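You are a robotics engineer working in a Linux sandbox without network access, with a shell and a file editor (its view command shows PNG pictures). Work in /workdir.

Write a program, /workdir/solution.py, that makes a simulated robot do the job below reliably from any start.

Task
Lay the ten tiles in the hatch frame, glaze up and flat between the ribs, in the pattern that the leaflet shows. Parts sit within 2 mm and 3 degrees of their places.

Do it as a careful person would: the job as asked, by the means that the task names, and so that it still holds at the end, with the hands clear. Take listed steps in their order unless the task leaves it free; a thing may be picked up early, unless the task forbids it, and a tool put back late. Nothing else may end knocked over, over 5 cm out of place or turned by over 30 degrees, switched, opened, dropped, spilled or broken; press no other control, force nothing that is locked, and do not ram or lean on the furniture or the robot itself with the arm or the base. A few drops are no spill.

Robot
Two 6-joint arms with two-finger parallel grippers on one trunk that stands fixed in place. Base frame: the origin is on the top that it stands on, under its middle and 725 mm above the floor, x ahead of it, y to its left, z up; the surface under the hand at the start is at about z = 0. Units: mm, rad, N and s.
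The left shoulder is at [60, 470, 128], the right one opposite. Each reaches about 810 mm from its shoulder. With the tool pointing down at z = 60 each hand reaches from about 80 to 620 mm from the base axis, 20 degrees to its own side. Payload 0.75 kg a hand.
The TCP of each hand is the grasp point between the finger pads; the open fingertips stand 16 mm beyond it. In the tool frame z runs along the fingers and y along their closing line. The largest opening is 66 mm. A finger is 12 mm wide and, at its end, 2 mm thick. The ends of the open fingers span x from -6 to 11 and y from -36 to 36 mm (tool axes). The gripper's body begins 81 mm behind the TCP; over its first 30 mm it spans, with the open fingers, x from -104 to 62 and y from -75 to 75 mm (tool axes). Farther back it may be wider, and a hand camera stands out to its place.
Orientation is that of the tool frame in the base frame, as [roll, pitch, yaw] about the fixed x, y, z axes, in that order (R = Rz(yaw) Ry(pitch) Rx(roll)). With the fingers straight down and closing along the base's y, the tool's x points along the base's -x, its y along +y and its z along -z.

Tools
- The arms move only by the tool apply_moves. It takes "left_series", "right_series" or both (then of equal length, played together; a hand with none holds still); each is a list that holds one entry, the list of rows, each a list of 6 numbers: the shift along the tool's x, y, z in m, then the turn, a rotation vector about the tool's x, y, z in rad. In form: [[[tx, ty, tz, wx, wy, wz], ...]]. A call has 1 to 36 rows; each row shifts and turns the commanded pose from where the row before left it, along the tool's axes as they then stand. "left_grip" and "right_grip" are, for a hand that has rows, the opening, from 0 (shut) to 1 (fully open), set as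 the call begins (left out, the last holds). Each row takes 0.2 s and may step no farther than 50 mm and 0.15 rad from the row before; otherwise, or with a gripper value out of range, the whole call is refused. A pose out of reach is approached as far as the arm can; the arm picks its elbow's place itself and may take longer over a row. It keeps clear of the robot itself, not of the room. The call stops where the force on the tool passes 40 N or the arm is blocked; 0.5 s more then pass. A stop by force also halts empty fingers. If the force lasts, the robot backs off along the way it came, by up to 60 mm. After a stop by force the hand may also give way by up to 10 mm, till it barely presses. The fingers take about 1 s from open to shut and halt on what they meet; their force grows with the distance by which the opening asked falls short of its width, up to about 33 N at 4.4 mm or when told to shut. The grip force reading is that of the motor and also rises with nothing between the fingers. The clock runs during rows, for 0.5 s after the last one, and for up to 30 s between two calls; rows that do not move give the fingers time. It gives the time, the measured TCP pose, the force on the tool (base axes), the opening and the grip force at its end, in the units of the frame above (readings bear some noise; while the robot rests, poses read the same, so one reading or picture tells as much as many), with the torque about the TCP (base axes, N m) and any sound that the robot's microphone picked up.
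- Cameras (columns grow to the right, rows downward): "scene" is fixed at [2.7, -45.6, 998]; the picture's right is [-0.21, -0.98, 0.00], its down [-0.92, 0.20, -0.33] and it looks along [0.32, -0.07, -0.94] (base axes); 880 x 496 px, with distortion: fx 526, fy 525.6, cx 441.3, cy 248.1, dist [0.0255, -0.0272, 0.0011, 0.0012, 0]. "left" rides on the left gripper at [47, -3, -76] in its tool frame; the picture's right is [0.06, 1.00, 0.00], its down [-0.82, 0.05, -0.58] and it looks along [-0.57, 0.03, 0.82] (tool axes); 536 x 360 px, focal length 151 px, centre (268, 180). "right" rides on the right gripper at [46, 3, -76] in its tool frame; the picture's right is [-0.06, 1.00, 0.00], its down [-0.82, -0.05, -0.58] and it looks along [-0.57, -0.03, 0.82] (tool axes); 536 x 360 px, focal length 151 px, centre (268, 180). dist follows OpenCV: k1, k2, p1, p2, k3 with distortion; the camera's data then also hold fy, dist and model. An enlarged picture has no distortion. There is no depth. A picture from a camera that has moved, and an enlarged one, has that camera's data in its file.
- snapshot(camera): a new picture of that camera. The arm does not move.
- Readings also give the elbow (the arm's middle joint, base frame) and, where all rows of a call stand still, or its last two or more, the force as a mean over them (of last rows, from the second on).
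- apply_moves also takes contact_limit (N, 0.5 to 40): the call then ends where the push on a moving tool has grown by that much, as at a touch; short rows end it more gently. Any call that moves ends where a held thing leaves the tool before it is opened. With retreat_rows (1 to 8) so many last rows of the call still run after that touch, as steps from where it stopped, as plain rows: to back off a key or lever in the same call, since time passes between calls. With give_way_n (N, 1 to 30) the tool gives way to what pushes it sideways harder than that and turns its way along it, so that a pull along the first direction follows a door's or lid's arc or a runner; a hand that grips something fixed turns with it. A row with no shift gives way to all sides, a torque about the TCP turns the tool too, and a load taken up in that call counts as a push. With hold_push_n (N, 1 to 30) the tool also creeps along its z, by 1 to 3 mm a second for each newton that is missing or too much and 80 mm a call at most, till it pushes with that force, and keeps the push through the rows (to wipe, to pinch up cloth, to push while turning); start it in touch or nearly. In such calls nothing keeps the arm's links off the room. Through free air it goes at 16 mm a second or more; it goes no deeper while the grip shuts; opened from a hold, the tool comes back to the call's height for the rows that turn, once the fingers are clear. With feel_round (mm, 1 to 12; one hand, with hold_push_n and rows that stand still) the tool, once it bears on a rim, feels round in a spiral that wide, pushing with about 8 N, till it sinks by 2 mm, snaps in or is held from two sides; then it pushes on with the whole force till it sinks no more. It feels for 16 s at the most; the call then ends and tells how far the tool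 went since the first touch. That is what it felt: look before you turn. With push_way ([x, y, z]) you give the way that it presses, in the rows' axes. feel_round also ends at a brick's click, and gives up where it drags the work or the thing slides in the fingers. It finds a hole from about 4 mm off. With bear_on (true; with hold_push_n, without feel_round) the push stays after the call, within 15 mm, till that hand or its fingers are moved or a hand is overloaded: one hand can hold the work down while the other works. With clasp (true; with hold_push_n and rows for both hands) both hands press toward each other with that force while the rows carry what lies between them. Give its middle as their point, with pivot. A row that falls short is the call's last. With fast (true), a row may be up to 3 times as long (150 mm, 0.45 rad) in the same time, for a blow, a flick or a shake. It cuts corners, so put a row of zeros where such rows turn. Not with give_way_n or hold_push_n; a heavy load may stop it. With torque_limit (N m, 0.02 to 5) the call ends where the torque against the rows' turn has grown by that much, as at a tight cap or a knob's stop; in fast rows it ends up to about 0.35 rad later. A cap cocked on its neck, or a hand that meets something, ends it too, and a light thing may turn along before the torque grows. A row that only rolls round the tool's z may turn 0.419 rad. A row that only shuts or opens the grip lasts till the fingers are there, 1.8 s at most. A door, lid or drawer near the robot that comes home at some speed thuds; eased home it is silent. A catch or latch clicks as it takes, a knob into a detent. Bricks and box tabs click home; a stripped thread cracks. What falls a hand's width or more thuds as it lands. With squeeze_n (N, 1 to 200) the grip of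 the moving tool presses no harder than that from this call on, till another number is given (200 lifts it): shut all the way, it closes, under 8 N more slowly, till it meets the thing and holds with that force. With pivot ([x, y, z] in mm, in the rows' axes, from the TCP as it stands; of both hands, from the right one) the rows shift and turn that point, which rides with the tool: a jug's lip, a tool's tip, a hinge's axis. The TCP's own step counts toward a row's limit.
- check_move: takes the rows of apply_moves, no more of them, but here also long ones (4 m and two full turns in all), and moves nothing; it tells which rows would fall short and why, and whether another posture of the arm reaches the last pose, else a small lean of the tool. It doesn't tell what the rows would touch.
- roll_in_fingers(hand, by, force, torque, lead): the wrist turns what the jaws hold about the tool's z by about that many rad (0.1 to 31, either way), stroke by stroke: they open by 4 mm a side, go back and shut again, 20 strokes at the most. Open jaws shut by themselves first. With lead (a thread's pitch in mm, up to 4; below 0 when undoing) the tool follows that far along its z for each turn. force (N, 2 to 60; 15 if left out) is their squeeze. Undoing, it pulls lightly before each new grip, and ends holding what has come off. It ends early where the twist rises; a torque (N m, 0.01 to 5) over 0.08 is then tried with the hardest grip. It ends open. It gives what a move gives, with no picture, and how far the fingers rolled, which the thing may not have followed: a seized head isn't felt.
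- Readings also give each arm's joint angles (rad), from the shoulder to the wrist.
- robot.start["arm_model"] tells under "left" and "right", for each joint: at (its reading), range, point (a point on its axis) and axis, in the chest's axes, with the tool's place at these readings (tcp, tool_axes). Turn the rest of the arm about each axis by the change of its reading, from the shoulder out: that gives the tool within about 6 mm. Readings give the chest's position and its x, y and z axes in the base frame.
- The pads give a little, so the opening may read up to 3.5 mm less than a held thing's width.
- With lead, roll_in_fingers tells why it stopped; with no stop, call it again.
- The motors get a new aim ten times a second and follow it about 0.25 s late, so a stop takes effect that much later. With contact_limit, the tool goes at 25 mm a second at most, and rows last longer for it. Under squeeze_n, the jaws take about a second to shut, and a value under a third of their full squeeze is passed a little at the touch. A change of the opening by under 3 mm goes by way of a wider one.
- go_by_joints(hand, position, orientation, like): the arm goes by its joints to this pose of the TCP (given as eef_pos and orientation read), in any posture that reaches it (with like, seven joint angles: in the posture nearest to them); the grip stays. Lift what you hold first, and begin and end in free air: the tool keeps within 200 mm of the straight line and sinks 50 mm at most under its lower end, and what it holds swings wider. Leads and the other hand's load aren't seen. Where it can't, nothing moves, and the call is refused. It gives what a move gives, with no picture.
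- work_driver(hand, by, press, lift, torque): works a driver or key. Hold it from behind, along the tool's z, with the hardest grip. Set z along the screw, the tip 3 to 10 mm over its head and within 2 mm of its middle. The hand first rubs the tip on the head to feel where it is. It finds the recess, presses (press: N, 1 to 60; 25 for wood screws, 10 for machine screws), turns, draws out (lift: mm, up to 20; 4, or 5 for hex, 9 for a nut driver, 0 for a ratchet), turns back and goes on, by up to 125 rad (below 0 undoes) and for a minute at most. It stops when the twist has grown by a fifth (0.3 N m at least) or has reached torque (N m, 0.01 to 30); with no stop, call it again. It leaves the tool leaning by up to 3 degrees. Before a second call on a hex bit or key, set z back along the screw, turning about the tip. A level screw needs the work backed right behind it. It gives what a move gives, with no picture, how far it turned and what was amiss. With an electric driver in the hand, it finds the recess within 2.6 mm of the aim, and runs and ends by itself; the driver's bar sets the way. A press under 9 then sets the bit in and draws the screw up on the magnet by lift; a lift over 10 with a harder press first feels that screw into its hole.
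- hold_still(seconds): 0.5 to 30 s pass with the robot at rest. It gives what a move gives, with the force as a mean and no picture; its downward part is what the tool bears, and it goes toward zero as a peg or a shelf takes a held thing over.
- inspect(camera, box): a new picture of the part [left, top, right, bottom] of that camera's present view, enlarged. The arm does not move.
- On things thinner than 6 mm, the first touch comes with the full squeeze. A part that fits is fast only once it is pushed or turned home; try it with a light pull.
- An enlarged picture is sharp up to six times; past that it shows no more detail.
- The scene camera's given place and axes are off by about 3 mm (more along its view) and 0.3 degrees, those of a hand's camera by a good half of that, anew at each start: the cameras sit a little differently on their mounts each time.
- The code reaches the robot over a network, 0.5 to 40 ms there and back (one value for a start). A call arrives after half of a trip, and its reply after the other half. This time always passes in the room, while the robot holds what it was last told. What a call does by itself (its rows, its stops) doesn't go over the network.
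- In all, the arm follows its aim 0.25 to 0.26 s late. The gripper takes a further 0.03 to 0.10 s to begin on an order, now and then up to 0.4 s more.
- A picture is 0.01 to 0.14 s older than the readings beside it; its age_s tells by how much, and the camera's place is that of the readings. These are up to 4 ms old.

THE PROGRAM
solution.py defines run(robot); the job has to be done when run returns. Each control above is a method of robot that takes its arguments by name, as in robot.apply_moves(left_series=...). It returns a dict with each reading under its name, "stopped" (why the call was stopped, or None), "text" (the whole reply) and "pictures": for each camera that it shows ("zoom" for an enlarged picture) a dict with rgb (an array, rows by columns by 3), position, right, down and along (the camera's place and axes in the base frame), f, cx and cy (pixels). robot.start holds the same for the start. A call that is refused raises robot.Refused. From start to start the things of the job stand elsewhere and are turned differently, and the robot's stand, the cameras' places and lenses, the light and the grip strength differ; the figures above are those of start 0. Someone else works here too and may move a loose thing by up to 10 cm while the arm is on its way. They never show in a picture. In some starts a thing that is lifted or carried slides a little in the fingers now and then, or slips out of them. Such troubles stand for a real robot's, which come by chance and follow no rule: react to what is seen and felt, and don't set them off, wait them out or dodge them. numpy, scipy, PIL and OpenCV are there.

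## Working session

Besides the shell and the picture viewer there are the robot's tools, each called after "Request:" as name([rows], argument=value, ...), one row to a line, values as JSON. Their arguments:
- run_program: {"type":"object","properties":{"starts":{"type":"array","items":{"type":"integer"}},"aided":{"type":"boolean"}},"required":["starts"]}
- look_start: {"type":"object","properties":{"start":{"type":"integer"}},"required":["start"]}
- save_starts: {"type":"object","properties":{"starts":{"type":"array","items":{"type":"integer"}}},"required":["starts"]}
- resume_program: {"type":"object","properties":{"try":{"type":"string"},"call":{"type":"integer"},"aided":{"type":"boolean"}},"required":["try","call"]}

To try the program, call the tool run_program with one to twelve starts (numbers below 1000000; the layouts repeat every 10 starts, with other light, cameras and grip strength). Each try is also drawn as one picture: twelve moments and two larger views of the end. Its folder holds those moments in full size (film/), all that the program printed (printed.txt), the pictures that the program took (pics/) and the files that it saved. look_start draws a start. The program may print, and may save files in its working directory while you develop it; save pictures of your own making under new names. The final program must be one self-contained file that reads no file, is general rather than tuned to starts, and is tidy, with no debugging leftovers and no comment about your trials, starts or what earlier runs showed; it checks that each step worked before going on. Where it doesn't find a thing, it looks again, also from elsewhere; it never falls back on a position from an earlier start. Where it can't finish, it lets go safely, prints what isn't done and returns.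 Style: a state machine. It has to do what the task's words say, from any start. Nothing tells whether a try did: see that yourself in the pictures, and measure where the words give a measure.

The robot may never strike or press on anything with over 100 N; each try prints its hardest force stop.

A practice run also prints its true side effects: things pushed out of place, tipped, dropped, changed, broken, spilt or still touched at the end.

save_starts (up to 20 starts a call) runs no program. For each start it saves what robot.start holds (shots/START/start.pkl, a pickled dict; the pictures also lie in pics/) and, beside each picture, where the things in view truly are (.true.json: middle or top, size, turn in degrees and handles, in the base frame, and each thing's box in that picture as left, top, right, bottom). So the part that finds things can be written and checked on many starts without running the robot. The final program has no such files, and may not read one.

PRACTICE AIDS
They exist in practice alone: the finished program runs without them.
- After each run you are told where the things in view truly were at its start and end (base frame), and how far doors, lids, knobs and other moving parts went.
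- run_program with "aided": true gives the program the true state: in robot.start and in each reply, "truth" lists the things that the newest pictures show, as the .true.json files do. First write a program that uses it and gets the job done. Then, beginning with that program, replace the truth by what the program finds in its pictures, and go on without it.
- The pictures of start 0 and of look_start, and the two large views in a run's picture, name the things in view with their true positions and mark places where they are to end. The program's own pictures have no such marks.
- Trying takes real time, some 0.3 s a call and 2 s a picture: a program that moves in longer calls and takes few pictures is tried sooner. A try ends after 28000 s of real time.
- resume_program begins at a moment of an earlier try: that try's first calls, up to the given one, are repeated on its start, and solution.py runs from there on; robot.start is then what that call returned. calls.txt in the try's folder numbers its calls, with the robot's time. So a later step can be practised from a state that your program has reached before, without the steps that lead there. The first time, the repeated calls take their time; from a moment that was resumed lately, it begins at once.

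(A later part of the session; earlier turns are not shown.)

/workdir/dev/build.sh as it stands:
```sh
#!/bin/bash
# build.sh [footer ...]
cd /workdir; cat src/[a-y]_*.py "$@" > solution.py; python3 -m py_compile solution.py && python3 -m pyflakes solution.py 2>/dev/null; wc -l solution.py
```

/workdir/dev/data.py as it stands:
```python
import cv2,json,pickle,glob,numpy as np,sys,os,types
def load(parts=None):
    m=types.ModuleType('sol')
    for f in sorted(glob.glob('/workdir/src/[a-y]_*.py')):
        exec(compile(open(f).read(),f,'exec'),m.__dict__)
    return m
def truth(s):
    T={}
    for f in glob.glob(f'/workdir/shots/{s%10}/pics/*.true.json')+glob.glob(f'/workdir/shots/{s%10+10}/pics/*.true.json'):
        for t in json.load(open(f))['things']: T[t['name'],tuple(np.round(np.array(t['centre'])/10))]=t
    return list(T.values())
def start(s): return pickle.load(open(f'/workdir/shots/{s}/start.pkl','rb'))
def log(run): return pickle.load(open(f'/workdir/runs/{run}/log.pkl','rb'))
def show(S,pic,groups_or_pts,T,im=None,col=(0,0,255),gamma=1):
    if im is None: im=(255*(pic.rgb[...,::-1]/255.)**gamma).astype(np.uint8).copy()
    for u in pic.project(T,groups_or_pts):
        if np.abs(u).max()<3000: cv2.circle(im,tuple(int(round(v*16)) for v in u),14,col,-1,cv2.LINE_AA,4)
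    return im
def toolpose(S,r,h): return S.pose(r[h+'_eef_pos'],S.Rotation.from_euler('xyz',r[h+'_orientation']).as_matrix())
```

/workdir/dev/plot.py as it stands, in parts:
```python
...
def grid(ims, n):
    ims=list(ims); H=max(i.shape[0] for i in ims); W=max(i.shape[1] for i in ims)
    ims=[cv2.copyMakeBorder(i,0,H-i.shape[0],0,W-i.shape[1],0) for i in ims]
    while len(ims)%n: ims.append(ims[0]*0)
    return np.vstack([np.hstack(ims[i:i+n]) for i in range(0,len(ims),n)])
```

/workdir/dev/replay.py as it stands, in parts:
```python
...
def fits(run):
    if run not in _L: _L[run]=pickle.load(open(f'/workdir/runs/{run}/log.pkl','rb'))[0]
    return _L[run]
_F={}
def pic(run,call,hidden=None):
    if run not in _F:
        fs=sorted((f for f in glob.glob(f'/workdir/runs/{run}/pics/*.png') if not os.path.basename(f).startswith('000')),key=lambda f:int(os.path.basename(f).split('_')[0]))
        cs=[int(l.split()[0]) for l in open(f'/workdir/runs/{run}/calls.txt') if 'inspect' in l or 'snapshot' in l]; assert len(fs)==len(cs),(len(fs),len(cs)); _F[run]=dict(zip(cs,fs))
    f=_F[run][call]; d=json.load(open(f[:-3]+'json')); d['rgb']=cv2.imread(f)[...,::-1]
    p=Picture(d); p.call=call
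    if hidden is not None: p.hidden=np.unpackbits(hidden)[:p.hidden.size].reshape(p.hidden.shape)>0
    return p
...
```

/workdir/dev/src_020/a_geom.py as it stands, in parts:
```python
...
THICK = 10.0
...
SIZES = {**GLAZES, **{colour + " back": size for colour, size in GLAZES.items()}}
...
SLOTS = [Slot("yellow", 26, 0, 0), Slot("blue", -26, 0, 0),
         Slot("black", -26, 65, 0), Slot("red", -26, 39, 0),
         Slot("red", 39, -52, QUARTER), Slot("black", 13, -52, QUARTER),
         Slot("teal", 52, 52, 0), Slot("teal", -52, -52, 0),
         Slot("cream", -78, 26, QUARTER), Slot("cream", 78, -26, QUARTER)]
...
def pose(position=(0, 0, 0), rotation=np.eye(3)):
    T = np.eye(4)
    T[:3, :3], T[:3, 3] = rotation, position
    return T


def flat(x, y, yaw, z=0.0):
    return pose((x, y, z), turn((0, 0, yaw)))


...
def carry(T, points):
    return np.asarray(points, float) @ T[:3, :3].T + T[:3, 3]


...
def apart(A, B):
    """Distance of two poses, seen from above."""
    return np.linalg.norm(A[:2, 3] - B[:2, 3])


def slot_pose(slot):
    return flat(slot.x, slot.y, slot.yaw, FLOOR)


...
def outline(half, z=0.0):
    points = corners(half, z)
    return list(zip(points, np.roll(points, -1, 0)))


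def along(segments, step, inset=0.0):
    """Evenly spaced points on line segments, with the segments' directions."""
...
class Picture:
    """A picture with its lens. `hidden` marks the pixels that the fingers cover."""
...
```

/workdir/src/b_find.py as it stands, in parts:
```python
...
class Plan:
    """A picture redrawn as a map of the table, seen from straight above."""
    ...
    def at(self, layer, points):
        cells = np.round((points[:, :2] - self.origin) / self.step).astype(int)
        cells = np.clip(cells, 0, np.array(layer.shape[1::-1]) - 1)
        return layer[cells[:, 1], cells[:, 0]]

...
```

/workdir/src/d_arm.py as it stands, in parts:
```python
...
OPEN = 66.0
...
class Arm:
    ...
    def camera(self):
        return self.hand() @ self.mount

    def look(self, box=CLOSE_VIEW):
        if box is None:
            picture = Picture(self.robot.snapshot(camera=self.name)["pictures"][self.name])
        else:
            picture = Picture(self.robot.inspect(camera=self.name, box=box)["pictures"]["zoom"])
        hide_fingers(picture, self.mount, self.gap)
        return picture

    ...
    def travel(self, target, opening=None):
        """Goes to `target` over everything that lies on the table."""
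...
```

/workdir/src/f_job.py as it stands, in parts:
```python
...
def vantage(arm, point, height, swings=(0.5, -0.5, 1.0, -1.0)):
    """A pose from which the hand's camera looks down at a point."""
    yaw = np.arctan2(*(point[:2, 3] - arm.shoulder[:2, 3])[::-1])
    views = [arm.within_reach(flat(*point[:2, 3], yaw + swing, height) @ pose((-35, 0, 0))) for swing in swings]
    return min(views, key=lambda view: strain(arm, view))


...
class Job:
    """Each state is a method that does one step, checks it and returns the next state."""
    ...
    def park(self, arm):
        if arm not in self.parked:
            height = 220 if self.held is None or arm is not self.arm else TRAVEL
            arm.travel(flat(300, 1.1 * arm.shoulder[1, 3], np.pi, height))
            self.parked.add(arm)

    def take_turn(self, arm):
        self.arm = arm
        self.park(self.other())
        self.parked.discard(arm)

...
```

View /workdir/v/a.png

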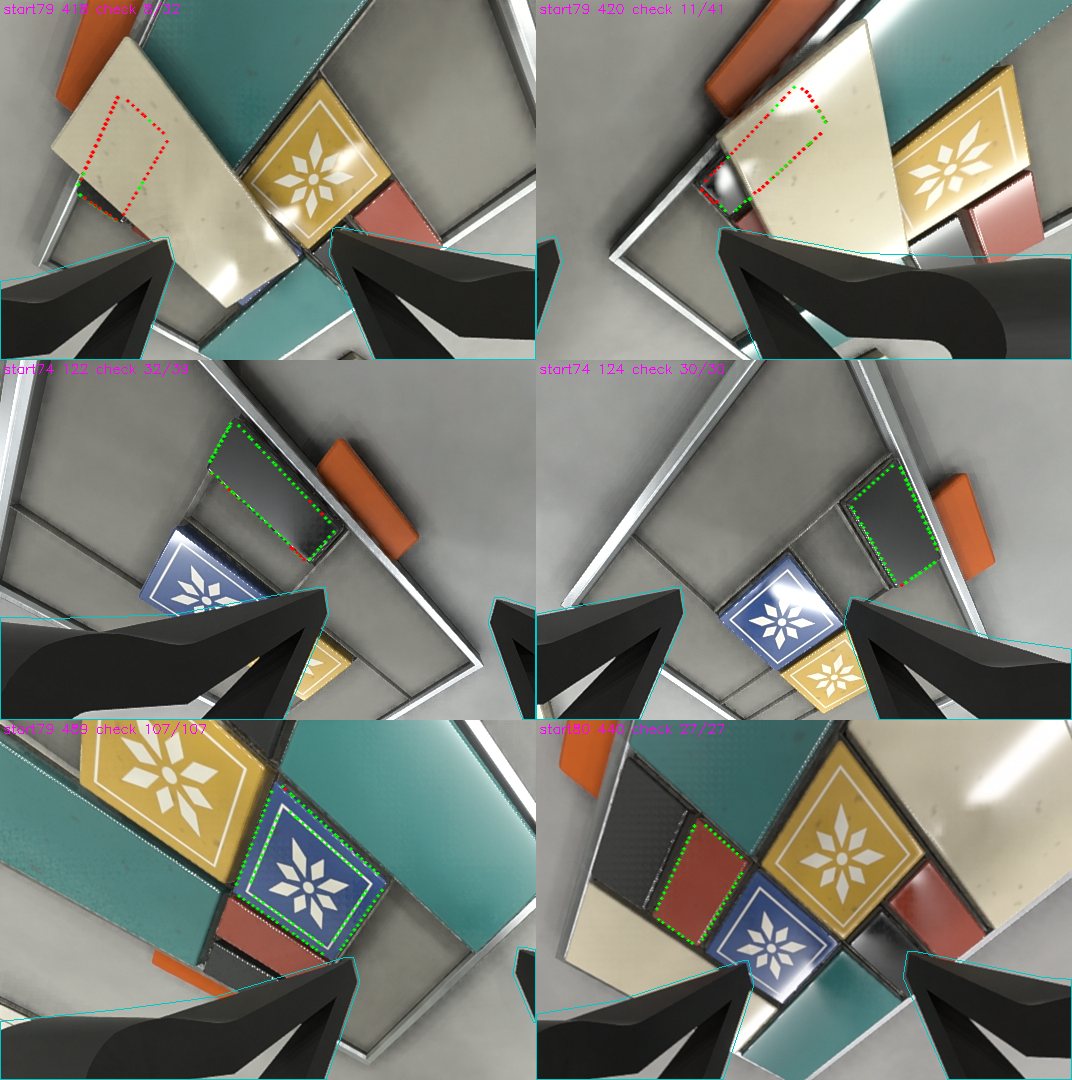

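```bash
cd /workdir/dev; cat > t_empty3.py <<'E'
from replay import *
from multiprocessing import Pool
TH=(-.55,-.65,-.75,-.85)
def shares(p,cam,place):
    x,y,z=place[:3,3]; plan=Plan(p,cam,(x-200,x+200,y-200,y+200),1.5,z+THICK)
    pts=carry(place,np.vstack([along(outline(np.array(SIZES['black'])*k),4)[0] for k in(.2,.4)]))
    n=plan.at(plan.seen,pts)
    if n.mean()<.7: return None
    return [(plan.at(plan.seen&(plan.value<t)&(plan.saturation<.2),pts)).sum()/n.sum() for t in TH]
def one(run):
    out=[]
    try: F=fits(run)
    except Exception: return out
    calls=sorted({e['call'] for e in F if e['state'] in('check','approach')}); done={}
    for c in calls:
        fr=[e for e in F if e['call']==c and e['name']=='fit_frame']; ti=[e for e in F if e['call']==c and e['name']=='fit_tile']
        if not fr or not ti: continue
        e=ti[-1]; s=e['slot']; f=fr[-1]
        try: p=pic(run,c,e['hidden'])
        except Exception: return out
        W=f['camera']@f['fit'][0]
        if e['state']=='check': done[s]=1
        for k in(2,3,4,5):
            if k==s and k in(2,5) and not(run=='024_start2310' and k==5): real=1
            elif k not in done and k!=s: real=0
            else: continue
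            r=shares(p,f['camera'],W@slot_pose(SLOTS[k]))
            if r: out.append((run,c,e['state'],k,real,r))
    return out
runs=sorted(os.path.basename(d) for d in glob.glob('/workdir/runs/0[12]*') if os.path.basename(d)[:3] in('011','014','016','017','019','020','021','024'))
with Pool(4) as P: R=sum(P.map(one,runs),[])
np.set_printoptions(precision=2)
for st in('check','approach'):
  for real in(1,0):
    X=np.array([r[5] for r in R if r[2]==st and r[4]==real])
    if len(X): print(st,real,len(X),'share>.25:',(X>.25).mean(0),' >.5:',(X>.5).mean(0))
print([(r[0],r[1],r[3],np.round(r[5],2)) for r in R if r[4]==0 and r[5][2]>.2])
E
time python3 t_empty3.py
```

```text
check 1 436 share>.25: [0.78 0.75 0.68 0.63]  >.5: [0.66 0.59 0.56 0.51]
check 0 596 share>.25: [0.24 0.15 0.1  0.07]  >.5: [0.07 0.05 0.04 0.02]
approach 1 24 share>.25: [1. 1. 1. 1.]  >.5: [1. 1. 1. 1.]
approach 0 29 share>.25: [0.21 0.1  0.1  0.1 ]  >.5: [0.1 0.1 0.1 0.1]
[('011_start26', 107, 3, array([0.42, 0.4 , 0.33, 0.28])), ('011_start26', 164, 5, array([0.55, 0.34, 0.2 , 0.09])), ('011_start29', 117, 3, array([0.37, 0.27, 0.24, 0.24])), ('011_start33', 122, 3, array([0.32, 0.27, 0.27, 0.14])), ('011_start38', 140, 3, array([0.37, 0.29, 0.24, 0.24])), ('011_start38', 149, 3, array([0.36, 0.3 , 0.27, 0.27])), ('014_start25', 122, 3, array([0.29, 0.24, 0.24, 0.24])), ('014_start25', 131, 3, array([0.27, 0.24, 0.24, 0.24])), ('014_start38', 101, 3, array([0.48, 0.39, 0.32, 0.09])), ('014_start38', 127, 3, array([0.33, 0.29, 0.26, 0.26])), ('014_start40', 202, 3, array([0.27, 0.25, 0.23, 0.16])), ('014_start42', 145, 3, array([0.39, 0.3 , 0.3 , 0.27])), ('014_start44', 229, 3, array([0.42, 0.35, 0.3 , 0.28])), ('014_start44', 296, 5, array([0.73, 0.3 , 0.2 , 0.16])), ('014_start44', 298, 5, array([0.52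, 0.41, 0.27, 0.23])), ('014_start44', 376, 5, array([0.5 , 0.39, 0.27, 0.2 ])), ('014_start47', 108, 3, array([0.3 , 0.27, 0.2 , 0.18])), ('014_start53', 124, 3, array([0.32, 0.27, 0.27, 0.16])), ('014_start53', 956, 4, array([0.91, 0.82, 0.41, 0.07])), ('014_start53', 963, 4, array([0.73, 0.41, 0.3 , 0.09])), ('014_start53', 1011, 4, array([0.93, 0.68, 0.36, 0.2 ])), ('014_start55', 132, 3, array([0.33, 0.29, 0.26, 0.26])), ('014_start55', 141, 3, array([0.3 , 0.27, 0.27, 0.27])), ('014_start55', 152, 3, array([0.29, 0.27, 0.27, 0.27])), ('016_start61', 88, 2, array([1.  , 0.98, 0.82, 0.75])), ('016_start61', 218, 2, array([1.  , 0.98, 0.73, 0.12])), ('016_start61', 220, 2, array([0.88, 0.7 , 0.5 , 0.38])), ('016_start61', 227, 2, array([1.  , 1.  , 0.74, 0.08])), ('016_start61', 229, 2, array([0.93, 0.76, 0.59, 0.39])), ('016_start61', 508, 5, array([1.  , 1.  , 1.  , 0.59])), ('016_start61', 593, 2, array([1.  , 1.  , 0.82, 0.52])), ('016_start61', 595, 2, array([1.  , 1.  , 0.91, 0.8 ])), ('016_start61', 647, 2, array([1.  , 1.  , 1.  , 0.89])), ('016_start62', 96, 2, array([1.  , 1.  , 0.98, 0.77])), ('016_start62', 161, 2, array([0.88, 0.76, 0.66, 0.54])), ('016_start64', 81, 2, array([0.5 , 0.41, 0.34, 0.32])), ('016_start64', 83, 2, array([0.66, 0.48, 0.32, 0.16])), ('016_start64', 90, 2, array([0.45, 0.41, 0.2 , 0.14])), ('016_start64', 92, 2, array([0.86, 0.73, 0.55, 0.27])), ('016_start64', 144, 2, array([1.  , 0.93, 0.84, 0.57])), ('016_start64', 146, 2, array([0.98, 0.93, 0.82, 0.57])), ('016_start64', 257, 5, array([1.  , 1.  , 0.95, 0.45])), ('016_start66', 76, 2, array([0.39, 0.39, 0.32, 0.32])), ('016_start66', 78, 2, array([1.  , 1.  , 0.98, 0.86])), ('016_start66', 80, 2, array([1.  , 0.95, 0.89, 0.8 ])), ('016_start66', 87, 2, array([0.36, 0.36, 0.32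, 0.3 ])), ('016_start66', 89, 2, array([1.  , 0.95, 0.89, 0.8 ])), ('016_start66', 188, 2, array([0.63, 0.41, 0.29, 0.12])), ('016_start66', 190, 2, array([1.  , 0.98, 0.7 , 0.3 ])), ('016_start66', 192, 2, array([1.  , 1.  , 0.95, 0.77])), ('016_start66', 199, 2, array([0.95, 0.8 , 0.57, 0.25])), ('016_start66', 201, 2, array([0.98, 0.98, 0.66, 0.17])), ('016_start66', 203, 2, array([1.  , 1.  , 0.95, 0.77])), ('016_start66', 234, 2, array([0.72, 0.52, 0.38, 0.2 ])), ('016_start66', 236, 2, array([1.  , 0.98, 0.39, 0.07])), ('016_start66', 447, 5, array([1.  , 1.  , 1.  , 0.84])), ('016_start66', 456, 5, array([1.  , 1.  , 0.86, 0.52])), ('016_start66', 465, 5, array([1.  , 1.  , 0.91, 0.52])), ('019_start70', 123, 3, array([0.3 , 0.25, 0.2 , 0.14])), ('019_start70', 212, 5, array([0.4 , 0.29, 0.24, 0.07])), ('019_start72', 116, 3, array([0.43, 0.34, 0.3 , 0.3 ])), ('019_start73', 121, 3, array([0.3 , 0.27, 0.27, 0.09])), ('019_start74', 78, 3, array([0.36, 0.36, 0.36, 0.31])), ('019_start74', 122, 3, array([0.45, 0.36, 0.27, 0.27])), ('019_start74', 197, 5, array([0.68, 0.27, 0.2 , 0.18])), ('019_start74', 199, 5, array([0.48, 0.34, 0.27, 0.2 ])), ('019_start75', 173, 3, array([0.35, 0.28, 0.28, 0.28])), ('019_start76', 106, 3, array([0.43, 0.39, 0.34, 0.32])), ('019_start78', 94, 3, array([0.48, 0.36, 0.31, 0.1 ])), ('019_start78', 124, 3, array([0.41, 0.36, 0.3 , 0.27])), ('019_start79', 126, 3, array([0.37, 0.27, 0.24, 0.24])), ('019_start80', 192, 5, array([0.39, 0.24, 0.22, 0.07])), ('019_start83', 131, 3, array([0.3 , 0.27, 0.25, 0.23])), ('024_start125', 248, 3, array([0.36, 0.26, 0.24, 0.24])), ('024_start125', 257, 3, array([0.39, 0.3 , 0.27, 0.27])), ('024_start125', 268, 3, array([0.38, 0.26, 0.26, 0.26])), ('024_start125', 1010, 5, array([0.52, 0.4 , 0.22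, 0.2 ])), ('024_start125', 1017, 4, array([0.84, 0.5 , 0.36, 0.3 ])), ('024_start125', 1017, 5, array([0.8 , 0.45, 0.36, 0.09])), ('024_start125', 1040, 4, array([0.39, 0.25, 0.23, 0.16])), ('024_start125', 1047, 5, array([0.36, 0.34, 0.25, 0.2 ])), ('024_start128', 108, 3, array([0.45, 0.39, 0.3 , 0.09])), ('024_start128', 153, 3, array([0.33, 0.26, 0.26, 0.26])), ('024_start128', 162, 3, array([0.31, 0.26, 0.26, 0.26])), ('024_start2310', 193, 3, array([0.3 , 0.27, 0.2 , 0.16])), ('024_start2310', 202, 3, array([0.27, 0.27, 0.23, 0.14]))]
real	0m25.859s
user	0m41.012s
sys	0m6.176s
```

```bash
cd /workdir; awk '$1>=336 && $1<=385' runs/024_start125/log.txt | cut -c1-200; awk '$1>=538 && $1<=612' runs/024_start125/log.txt | grep -v "drive\|CHOOSE" | cut -c1-160 | awk '!/ tile /{print} / tile /{split($4,a,"/"); if (a[1]>0.55*a[2]) print}'
```

```text
 336   694       drive r [ 0.4 -0.1  0.7] miss [-0.1  0.1  1.5] at [87.8 -3.2  5.5] gap 37.9
 337   696       drive r [ 0.1 -0.1 -1.5] miss [0.  0.5 0.4] at [87.9 -2.8  4.4] gap 37.9
 337   696      settle [ 0.4 -0.1  0.7  0.1 -0.3 -0.2] -> [-0.  -0.5 -0.4 -0.1 -0.2 -0. ]
 338   696     tile 51/54 moved [0.1 0.  0.1 0.  0.3 0.2]
 340   699       drive r [-0.5 -0.  40.1] miss [ 0.8  1.5 -0.1] at [88.7 -1.  44.5] gap 22.0
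 340   699 SET_DOWN hand in tile [ 0.2  0.   5.6 -0.  -8.5 -0. ] gap 22.0
 340   699 SPOIL 81
 341   701       drive r [82.1 -0.8 -0. ] miss [-0.5  1.9 -0.9] at [169.9   0.   43.6] gap 22.0
 342   704       drive r [-14.3  72.4   3.2] miss [1.9 1.4 0.8] at [157.6  75.   48.3] gap 22.0
 343   706       drive r [-85.4 -39.8  -0.4] miss [-0.6  2.3  1.3] at [72.5 36.9 48.8] gap 22.0
 344   706     tile 46/54 moved [ 0.3  0.4  0.5 -0.1  0.5  0.1]
 344   706     tile 43/54 moved [ 0.2  0.4  0.9 -0.1  1.2  0.3]
 345   708       drive r [  0.9  -1.7 -35.8] miss [0.  0.6 2. ] at [73.2 35.6 15.1] gap 22.0
 346   710       drive r [  0.   -0.6 -13.1] miss [-0.1  3.7 12.2] at [73.1 38.7 14.1] gap 22.0
 348   713       drive r [-0.2 -0.1 32.2] miss [0.4 2.2 0.3] at [74.5 41.1 45.3] gap 36.9
 348   713 CHOOSE 
 348   713 APPROACH Slot(colour='red', x=39, y=-52, yaw=1.5707963267948966) right <red> [73.2 34.6  0. ] r=505 direct=True width 23 grip [ 0.  0.  5.  0. -8.  0.] ODD [('narrow', [76.0, 37.0, 11.0], 1
 349   715       drive r [76.7 41.1 -0.4] miss [1.1 1.1 2.2] at [151.5  84.1  47.5] gap 36.9
 350   717       drive r [-15.5 -22.   -0.9] miss [0.6 2.  1.2] at [137.   64.2  48.9] gap 65.8
 351   719       drive r [-43.7 -21.4  -1.1] miss [0.4 0.6 1.6] at [94.1 43.3 49.2] gap 65.8
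 352   719     tile 40/47 moved [ 0.4 -0.2  0.6 -0.   0.   0.2]
 352   719     tile 41/47 moved [-1.8  1.2  0.6 -0.   0.  -6.3]
 352   719 GRASP  ODD [('narrow', [76.0, 37.0, 11.0], 15.0, 38)]
 353   721       drive r [-18.6  -8.3 -28.5] miss [0.5 1.1 1.9] at [75.5 35.1 21.1] gap 37.8
 354   721     tile 41/47 moved [-0.9  0.4  0.2 -0.   0.  -0.2]
 355   723       drive r [  0.5  -1.2 -15.7] miss [0.  2.2 4.8] at [75.9 36.1 10.3] gap 37.5
 356   723     tile 46/52 moved [-0.   0.  -0.  -0.   0.1  0.2]
 357   724       drive r [-0.1 -2.3 -4.8] miss [0.1 2.3 4.9] at [76.  36.1 10.4] gap 37.6
 358   725       drive r [-0.1 -2.3 -4.9] miss [0.1 2.1 4.9] at [76.  35.9 10.4] gap 37.8
 358   725      BLOCKED [-0.  -2.3 -4.8 -0.4 -0.2  0.1] -> [-0.1 -2.1 -4.9 -0.3 -0.   0. ]
 359   726       drive r [-0.3 -0.1 34.8] miss [ 0.8 -0.5 -1.3] at [76.8 35.5 43.8] gap 38.0
 359   726 CHOOSE 
 360   729       drive r [78.3 35.2 -0.3] miss [-0.3  0.9 -0.1] at [154.1  72.2  43.6] gap 38.0
 361   735       drive r [ 149.4 -585.9  176.7] miss [-2.7  1.7 -2.4] at [ 297.3 -515.4  217.5] gap 38.0
 361   735 APPROACH Slot(colour='red', x=39, y=-52, yaw=1.5707963267948966) left <red> [76.  33.8  0.5] r=436 direct=False width 23 grip [ 0.  0.  5.  0. -8.  0.] ODD [('narrow', [76.0, 37.0, 11.0], 1
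 362   740       drive l [-151.7 -457.4 -166.1] miss [ 1.2 -2.1  0.9] at [140.   54.6  55.3] gap 65.8
 363   742       drive l [-42.3 -15.3  -1. ] miss [-1.4 -1.9  0.9] at [95.7 37.8 55.2] gap 65.8
 364   742     tile 38/43 moved [ 1.4 -0.1  1.5  0.  -0.1  0.3]
 364   742     tile 38/43 moved [ 0.9 -4.1  1.5  0.  -0.1 -0.1]
 364   742 GRASP  ODD [('narrow', [76.0, 37.0, 11.0], 16.0, 38)]
 365   744       drive l [-22.   -0.4 -34.9] miss [ 0.4 -1.5  1.6] at [74.7 35.7 21.5] gap 37.6
 366   744     tile 33/38 moved [-0.8  0.7  0.6  0.   0.   0.3]
 367   746       drive l [  0.5   1.1 -15.1] miss [ 1.  -1.8  4.7] at [76.3 35.  11.1] gap 38.4
 368   746     tile 36/42 moved [-0.4  0.4  0.2 -0.   0.1  0.5]
 369   747       drive l [-0.5  1.5 -4.4] miss [ 0.5 -1.6  4.4] at [76.3 34.9 11.1] gap 37.9
 370   748       drive l [-0.5  1.6 -4.4] miss [ 0.4 -1.7  4.5] at [76.3 34.8 11.2] gap 37.9
 370   748      BLOCKED [-0.5  1.5 -4.5  0.5 -0.1  0.5] -> [-0.4  1.7 -4.5  0.4 -0.4 -0.1]
 371   749       drive l [ 0.1 -0.  33.9] miss [-0.2 -0.8 -0.9] at [76.1 34.  44.1] gap 37.9
 371   749 CHOOSE 
 372   752       drive l [79.7 36.8  0.3] miss [-0.5 -1.3  0.7] at [156.5  68.9  44.9] gap 37.9
 373   756       drive l [136.3 445.  176.2] miss [-3.  -1.8 -2.9] at [297.  515.3 217. ] gap 37.9
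 373   756 APPROACH Slot(colour='red', x=39, y=-52, yaw=1.5707963267948966) right <red> [75.8 36.5  1.6] r=507 direct=True width 23 grip [ 0.  0.  5.  0. -8.  0.] ODD [('narrow', [76.0, 36.0, 11.0], 1
 374   762       drive r [-163.8  571.9 -168.7] miss [ 3.2  1.8 -0.6] at [140.6  62.1  49.6] gap 66.0
 375   764       drive r [-44.  -19.4   0.7] miss [-1.4  2.2  2.6] at [95.5 44.8 52.8] gap 66.0
 376   764     tile 41/46 moved [ 1.   0.1 -0.8  0.   0.   1. ]
 376   764     tile 41/46 moved [ 2.4  3.3 -0.8  0.  -0.  -0.1]
 376   764 GRASP  ODD [('narrow', [76.0, 36.0, 11.0], 16.0, 38)]
 377   766       drive r [-20.7 -11.1 -33.5] miss [0.1 0.3 2.2] at [74.8 33.2 20.8] gap 37.8
 378   766     tile 40/47 moved [-1.4  0.2  0.5 -0.   0.  -0.1]
 379   767       drive r [  1.4  -0.1 -15.8] miss [0.8 2.9 5.7] at [76.8 36.  10.7] gap 37.4
 380   767     tile 45/52 moved [ 0.  -0.6  0.7 -0.   0.   0.4]
 381   769       drive r [-0.9 -2.3 -4.9] miss [0.9 2.3 5.2] at [76.8 36.  11. ] gap 37.7
 382   770       drive r [-0.8 -2.3 -5.2] miss [0.8 3.2 4.9] at [76.7 36.8 10.7] gap 37.6
 382   770      BLOCKED [-0.9 -2.3 -4.9 -0.5 -0.5  0.3] -> [-0.8 -3.1 -4.9 -0.7 -0.7  0.1]
 383   771       drive r [-0.3 -0.1 34.5] miss [0.2 1.  1.3] at [76.9 37.8 46.4] gap 37.8
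 383   771 CHOOSE 
 384   774       drive r [78.1 37.4 -0.3] miss [ 1.5 -0.4  2.5] at [155.7  75.4  48.8] gap 37.8
 385   779       drive r [ 147.7 -588.9  171.5] miss [-0.5  1.4 -2.9] at [ 299.5 -515.6  217.1] gap 37.8
 385   779 APPROACH Slot(colour='red', x=39, y=-52, yaw=1.5707963267948966) left <red> [75.9 33.6  0.8] r=437 direct=False width 23 grip [  0.    0.    5.    0.  -25.8   0. ] ODD [('narrow', [76.0, 37
 538  1065 APPROACH Slot(colour='black', x=13, y=-52, yaw=1.5707963267948966) left <black> [ 49.  591.5   4. ] r=122 direct=False width 23 grip [  0.    0.    5
 540  1069 SEEK_TILE 
 542  1074 APPROACH Slot(colour='black', x=13, y=-52, yaw=1.5707963267948966) left <black> [ 20.  580.5   4. ] r=118 direct=False width 23 grip [  0.    0.    5
 544  1081     tile 6/9 moved [ 0.3  0.4  0.  -0.  -0.  -0.8]
 544  1081 SEEK_TILE 
 549  1095 SURVEY 
 568  1170 CALIBRATE loose 6 frame [ 294.6 -190.6    0.    -0.    -0.   -94. ]
 569  1178 APPROACH Slot(colour='black', x=13, y=-52, yaw=1.5707963267948966) left <black> [ 60. 718.  -2.] r=248 direct=False width 49 grip [  0.   0.   5.  -0
 571  1182 SURVEY 
 590  1252 CALIBRATE loose 6 frame [ 291.6 -190.7    0.    -0.    -0.   -94. ]
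 591  1260 APPROACH Slot(colour='black', x=13, y=-52, yaw=1.5707963267948966) left <black> [ 90. 718.  -2.] r=250 direct=False width 23 grip [  0.   0.   5.   0
 593  1264     tile 2/3 moved [ 0.   2.6  0.   0.  -0.  -0.7]
 593  1264     tile 2/3 moved [ 0.   1.1 -0.7 -1.1 -0.7 -0.2]
 593  1264     tile 2/3 moved [ 0.   0.7 -0.4 -0.7 -0.7 -0.2]
 593  1264     tile 2/3 moved [-0.   0.4 -0.2 -0.4 -0.7 -0.2]
 593  1264 SEEK_TILE 
 596  1275 APPROACH Slot(colour='black', x=13, y=-52, yaw=1.5707963267948966) left <black> [289.  657.5   4. ] r=296 direct=False width 23 grip [  0.   0.   5. 
 599  1286 SEEK_TILE 
 602  1296 APPROACH Slot(colour='black', x=13, y=-52, yaw=1.5707963267948966) left <black> [360.5 546.    4. ] r=310 direct=False width 23 grip [  0.   0.   5. 
 605  1305     tile 16/28 moved [ 0.7 -1.7  0.1 -0.  -0.   0.1]
 605  1305     tile 25/43 moved [ 1.1 -5.3 -0.5 -0.   0.1 -0.1]
 605  1305 APPROACH Slot(colour='black', x=13, y=-52, yaw=1.5707963267948966) left <black> [400.  540.7   0.1] r=347 direct=False width 49 grip [  0.   0.   5. 
 607  1310     tile 10/18 moved [-2.   6.1 -0.3  0.   0.  -1. ]
 607  1310     tile 24/32 moved [-0.2 -0.6  0.  -0.   0.  -0.4]
 607  1310 SURVEY 
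```

```bash
cd /workdir/dev; python3 - <<'E'
from replay import *
r='024_start125'; pic(r,sorted({e['call'] for e in fits(r)})[3]); cs=sorted(_ for _ in __import__('replay')._F[r])
print([c for c in cs if 340<c<372 or 536<c<600])
want=[c for c in cs if 352<c<360][:2]+[c for c in cs if 538<c<552][:6]
ims=[]
for c in want:
    p=pic(r,c); im=cv2.resize(p.rgb[...,::-1].astype(np.uint8),(536,360)); cv2.putText(im,str(c),(3,13),0,.5,(255,0,255)); ims.append(im)
cv2.imwrite('/workdir/v/a.png',grid(ims,2))
E
```

```text
[344, 352, 354, 356, 364, 366, 368, 540, 542, 544, 546, 549, 551, 553, 556, 559, 562, 565, 568, 571, 573, 575, 578, 581, 584, 587, 590, 593, 596, 599]
```

```bash
cd /workdir/dev; awk '$1>=128 && $1<=200' ../runs/024_start125/log.txt | grep -v "drive\|CHOOSE\| tile " | cut -c1-160;  python3 - <<'E'
from replay import *
import replay
r='024_start125'; pic(r,344); cs=sorted(replay._F[r])
print([c for c in cs if 131<c<200])
want=[c for c in cs if 139<c<176][:12]
ims=[]
for c in want:
    p=pic(r,c); im=cv2.resize(p.rgb[...,::-1].astype(np.uint8),(536,360)); cv2.putText(im,str(c),(3,13),0,.5,(255,0,255)); ims.append(im)
cv2.imwrite('/workdir/v/a.png',grid(ims,3))
E
```

```text
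 131   258 SPOIL 90
 139   274 APPROACH Slot(colour='black', x=-26, y=65, yaw=0) right <black> [111.8 102.9   0. ] r=575 direct=True width 49 grip [  0.   0.   5.  -0.  -0. -90.] O
 142   279 SEEK_TILE 
 146   289 APPROACH Slot(colour='black', x=-26, y=65, yaw=0) right <black> [232.8 -80.6   4. ] r=426 direct=True width 49 grip [  0.   0.   5.  -0.  -0. -90.] O
 148   294 SEEK_TILE 
 153   309 SURVEY 
 172   380 CALIBRATE loose 8 frame [ 294.6 -190.6    0.    -0.    -0.   -94. ]
 173   387 APPROACH Slot(colour='black', x=-26, y=65, yaw=0) left <black> [ 90. 718.  -2.] r=250 direct=False width 49 grip [  0.   0.   5.  -0.  -0. -90.] ODD 
 175   391 SURVEY 
 194   462 CALIBRATE loose 8 frame [ 294.6 -190.6    0.    -0.    -0.   -94. ]
 195   469 APPROACH Slot(colour='black', x=-26, y=65, yaw=0) left <black> [120. 718.  -2.] r=255 direct=False width 49 grip [  0.   0.   5.  -0.  -0. -90.] ODD 
 197   474 SEEK_TILE 
 199   481 APPROACH Slot(colour='black', x=-26, y=65, yaw=0) left <black> [453.1  66.2   0. ] r=563 direct=False width 23 grip [0. 0. 5. 0. 0. 0.] ODD []
[134, 142, 144, 146, 148, 151, 153, 155, 157, 160, 163, 166, 169, 172, 175, 177, 179, 182, 185, 188, 191, 194, 197, 199]
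```

View /workdir/v/a.png

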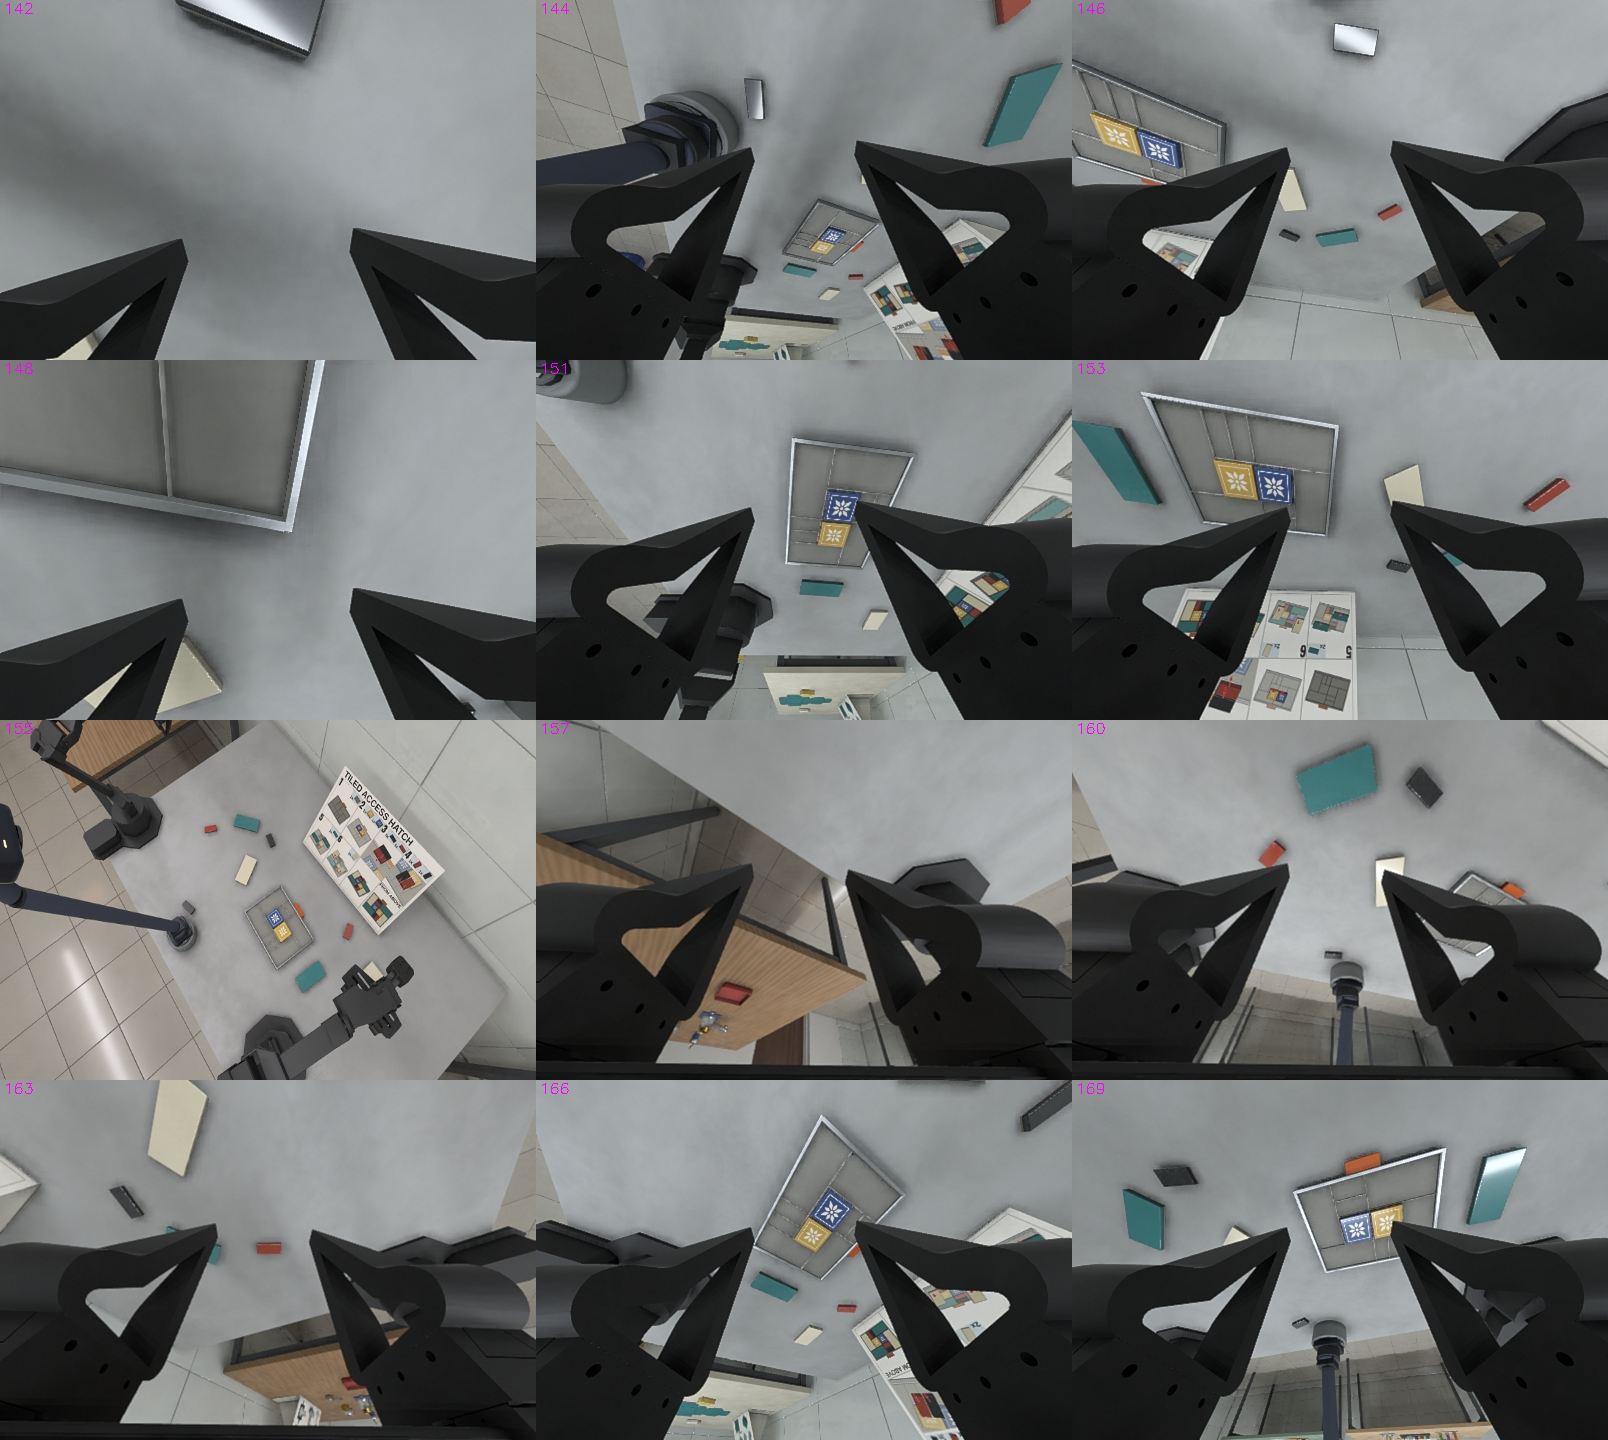

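```bash
cd /workdir; cat > dev/exp_views.py <<'E'

# ======== development: gathers views of black tiles
VIEWS=[]; RNG=np.random.default_rng(1)
def keep(job,kind,picture,camera,centre):
    VIEWS.append(dict(kind=kind,call=picture.call,camera=camera,centre=centre,hidden=np.packbits(picture.hidden),frame=job.world.frame,loose=[tuple(t) for t in job.world.loose],truth=NOW['truth']))
def choose(self):
    world=self.world
    for tile in [t for t in world.loose if t.colour=='black']:
        arm=min(self.arms,key=lambda a:apart(a.shoulder,tile.place)); self.take_turn(arm)
        for k in range(3):
            a=RNG.uniform(-np.pi,np.pi); r=RNG.uniform(20,100); place=pose((r*np.cos(a),r*np.sin(a),0))@tile.place
            for swings in ((0.5,-0.5),(2.1,-2.1)):
                try: arm.travel(vantage(arm,place,150,swings),OPEN)
                except Halted: continue
                keep(self,'seek',arm.look(None),arm.camera(),place)
            try:
                place=pose((r*np.cos(a)/4,r*np.sin(a)/4,0))@tile.place
                arm.travel(vantage(arm,place,45,(k-1.,)),OPEN); keep(self,'close',arm.look(),arm.camera(),place)
            except Halted: pass
    def found(plan): return False
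    for x,y in ((380,450),(400,170),(220,130),(220,-130),(400,-170),(380,-450)):
        self.take_turn(self.arms[y<0]); self.arm.travel(vantage(self.arm,flat(x,y,0),170)); keep(self,'search',self.arm.look(None),self.arm.camera(),None)
    for arm in self.arms: self.park(arm)
    p=Picture(self.robot.snapshot(camera='scene')['pictures']['scene']); keep(self,'scene',p,p.place,None)
    pickle.dump(VIEWS,open('views.pkl','wb'))
    return None
choose.__name__='choose'; Job.choose=choose
E
dev/build.sh dev/foot.py dev/exp_views.py
```

```text
2043 solution.py
```

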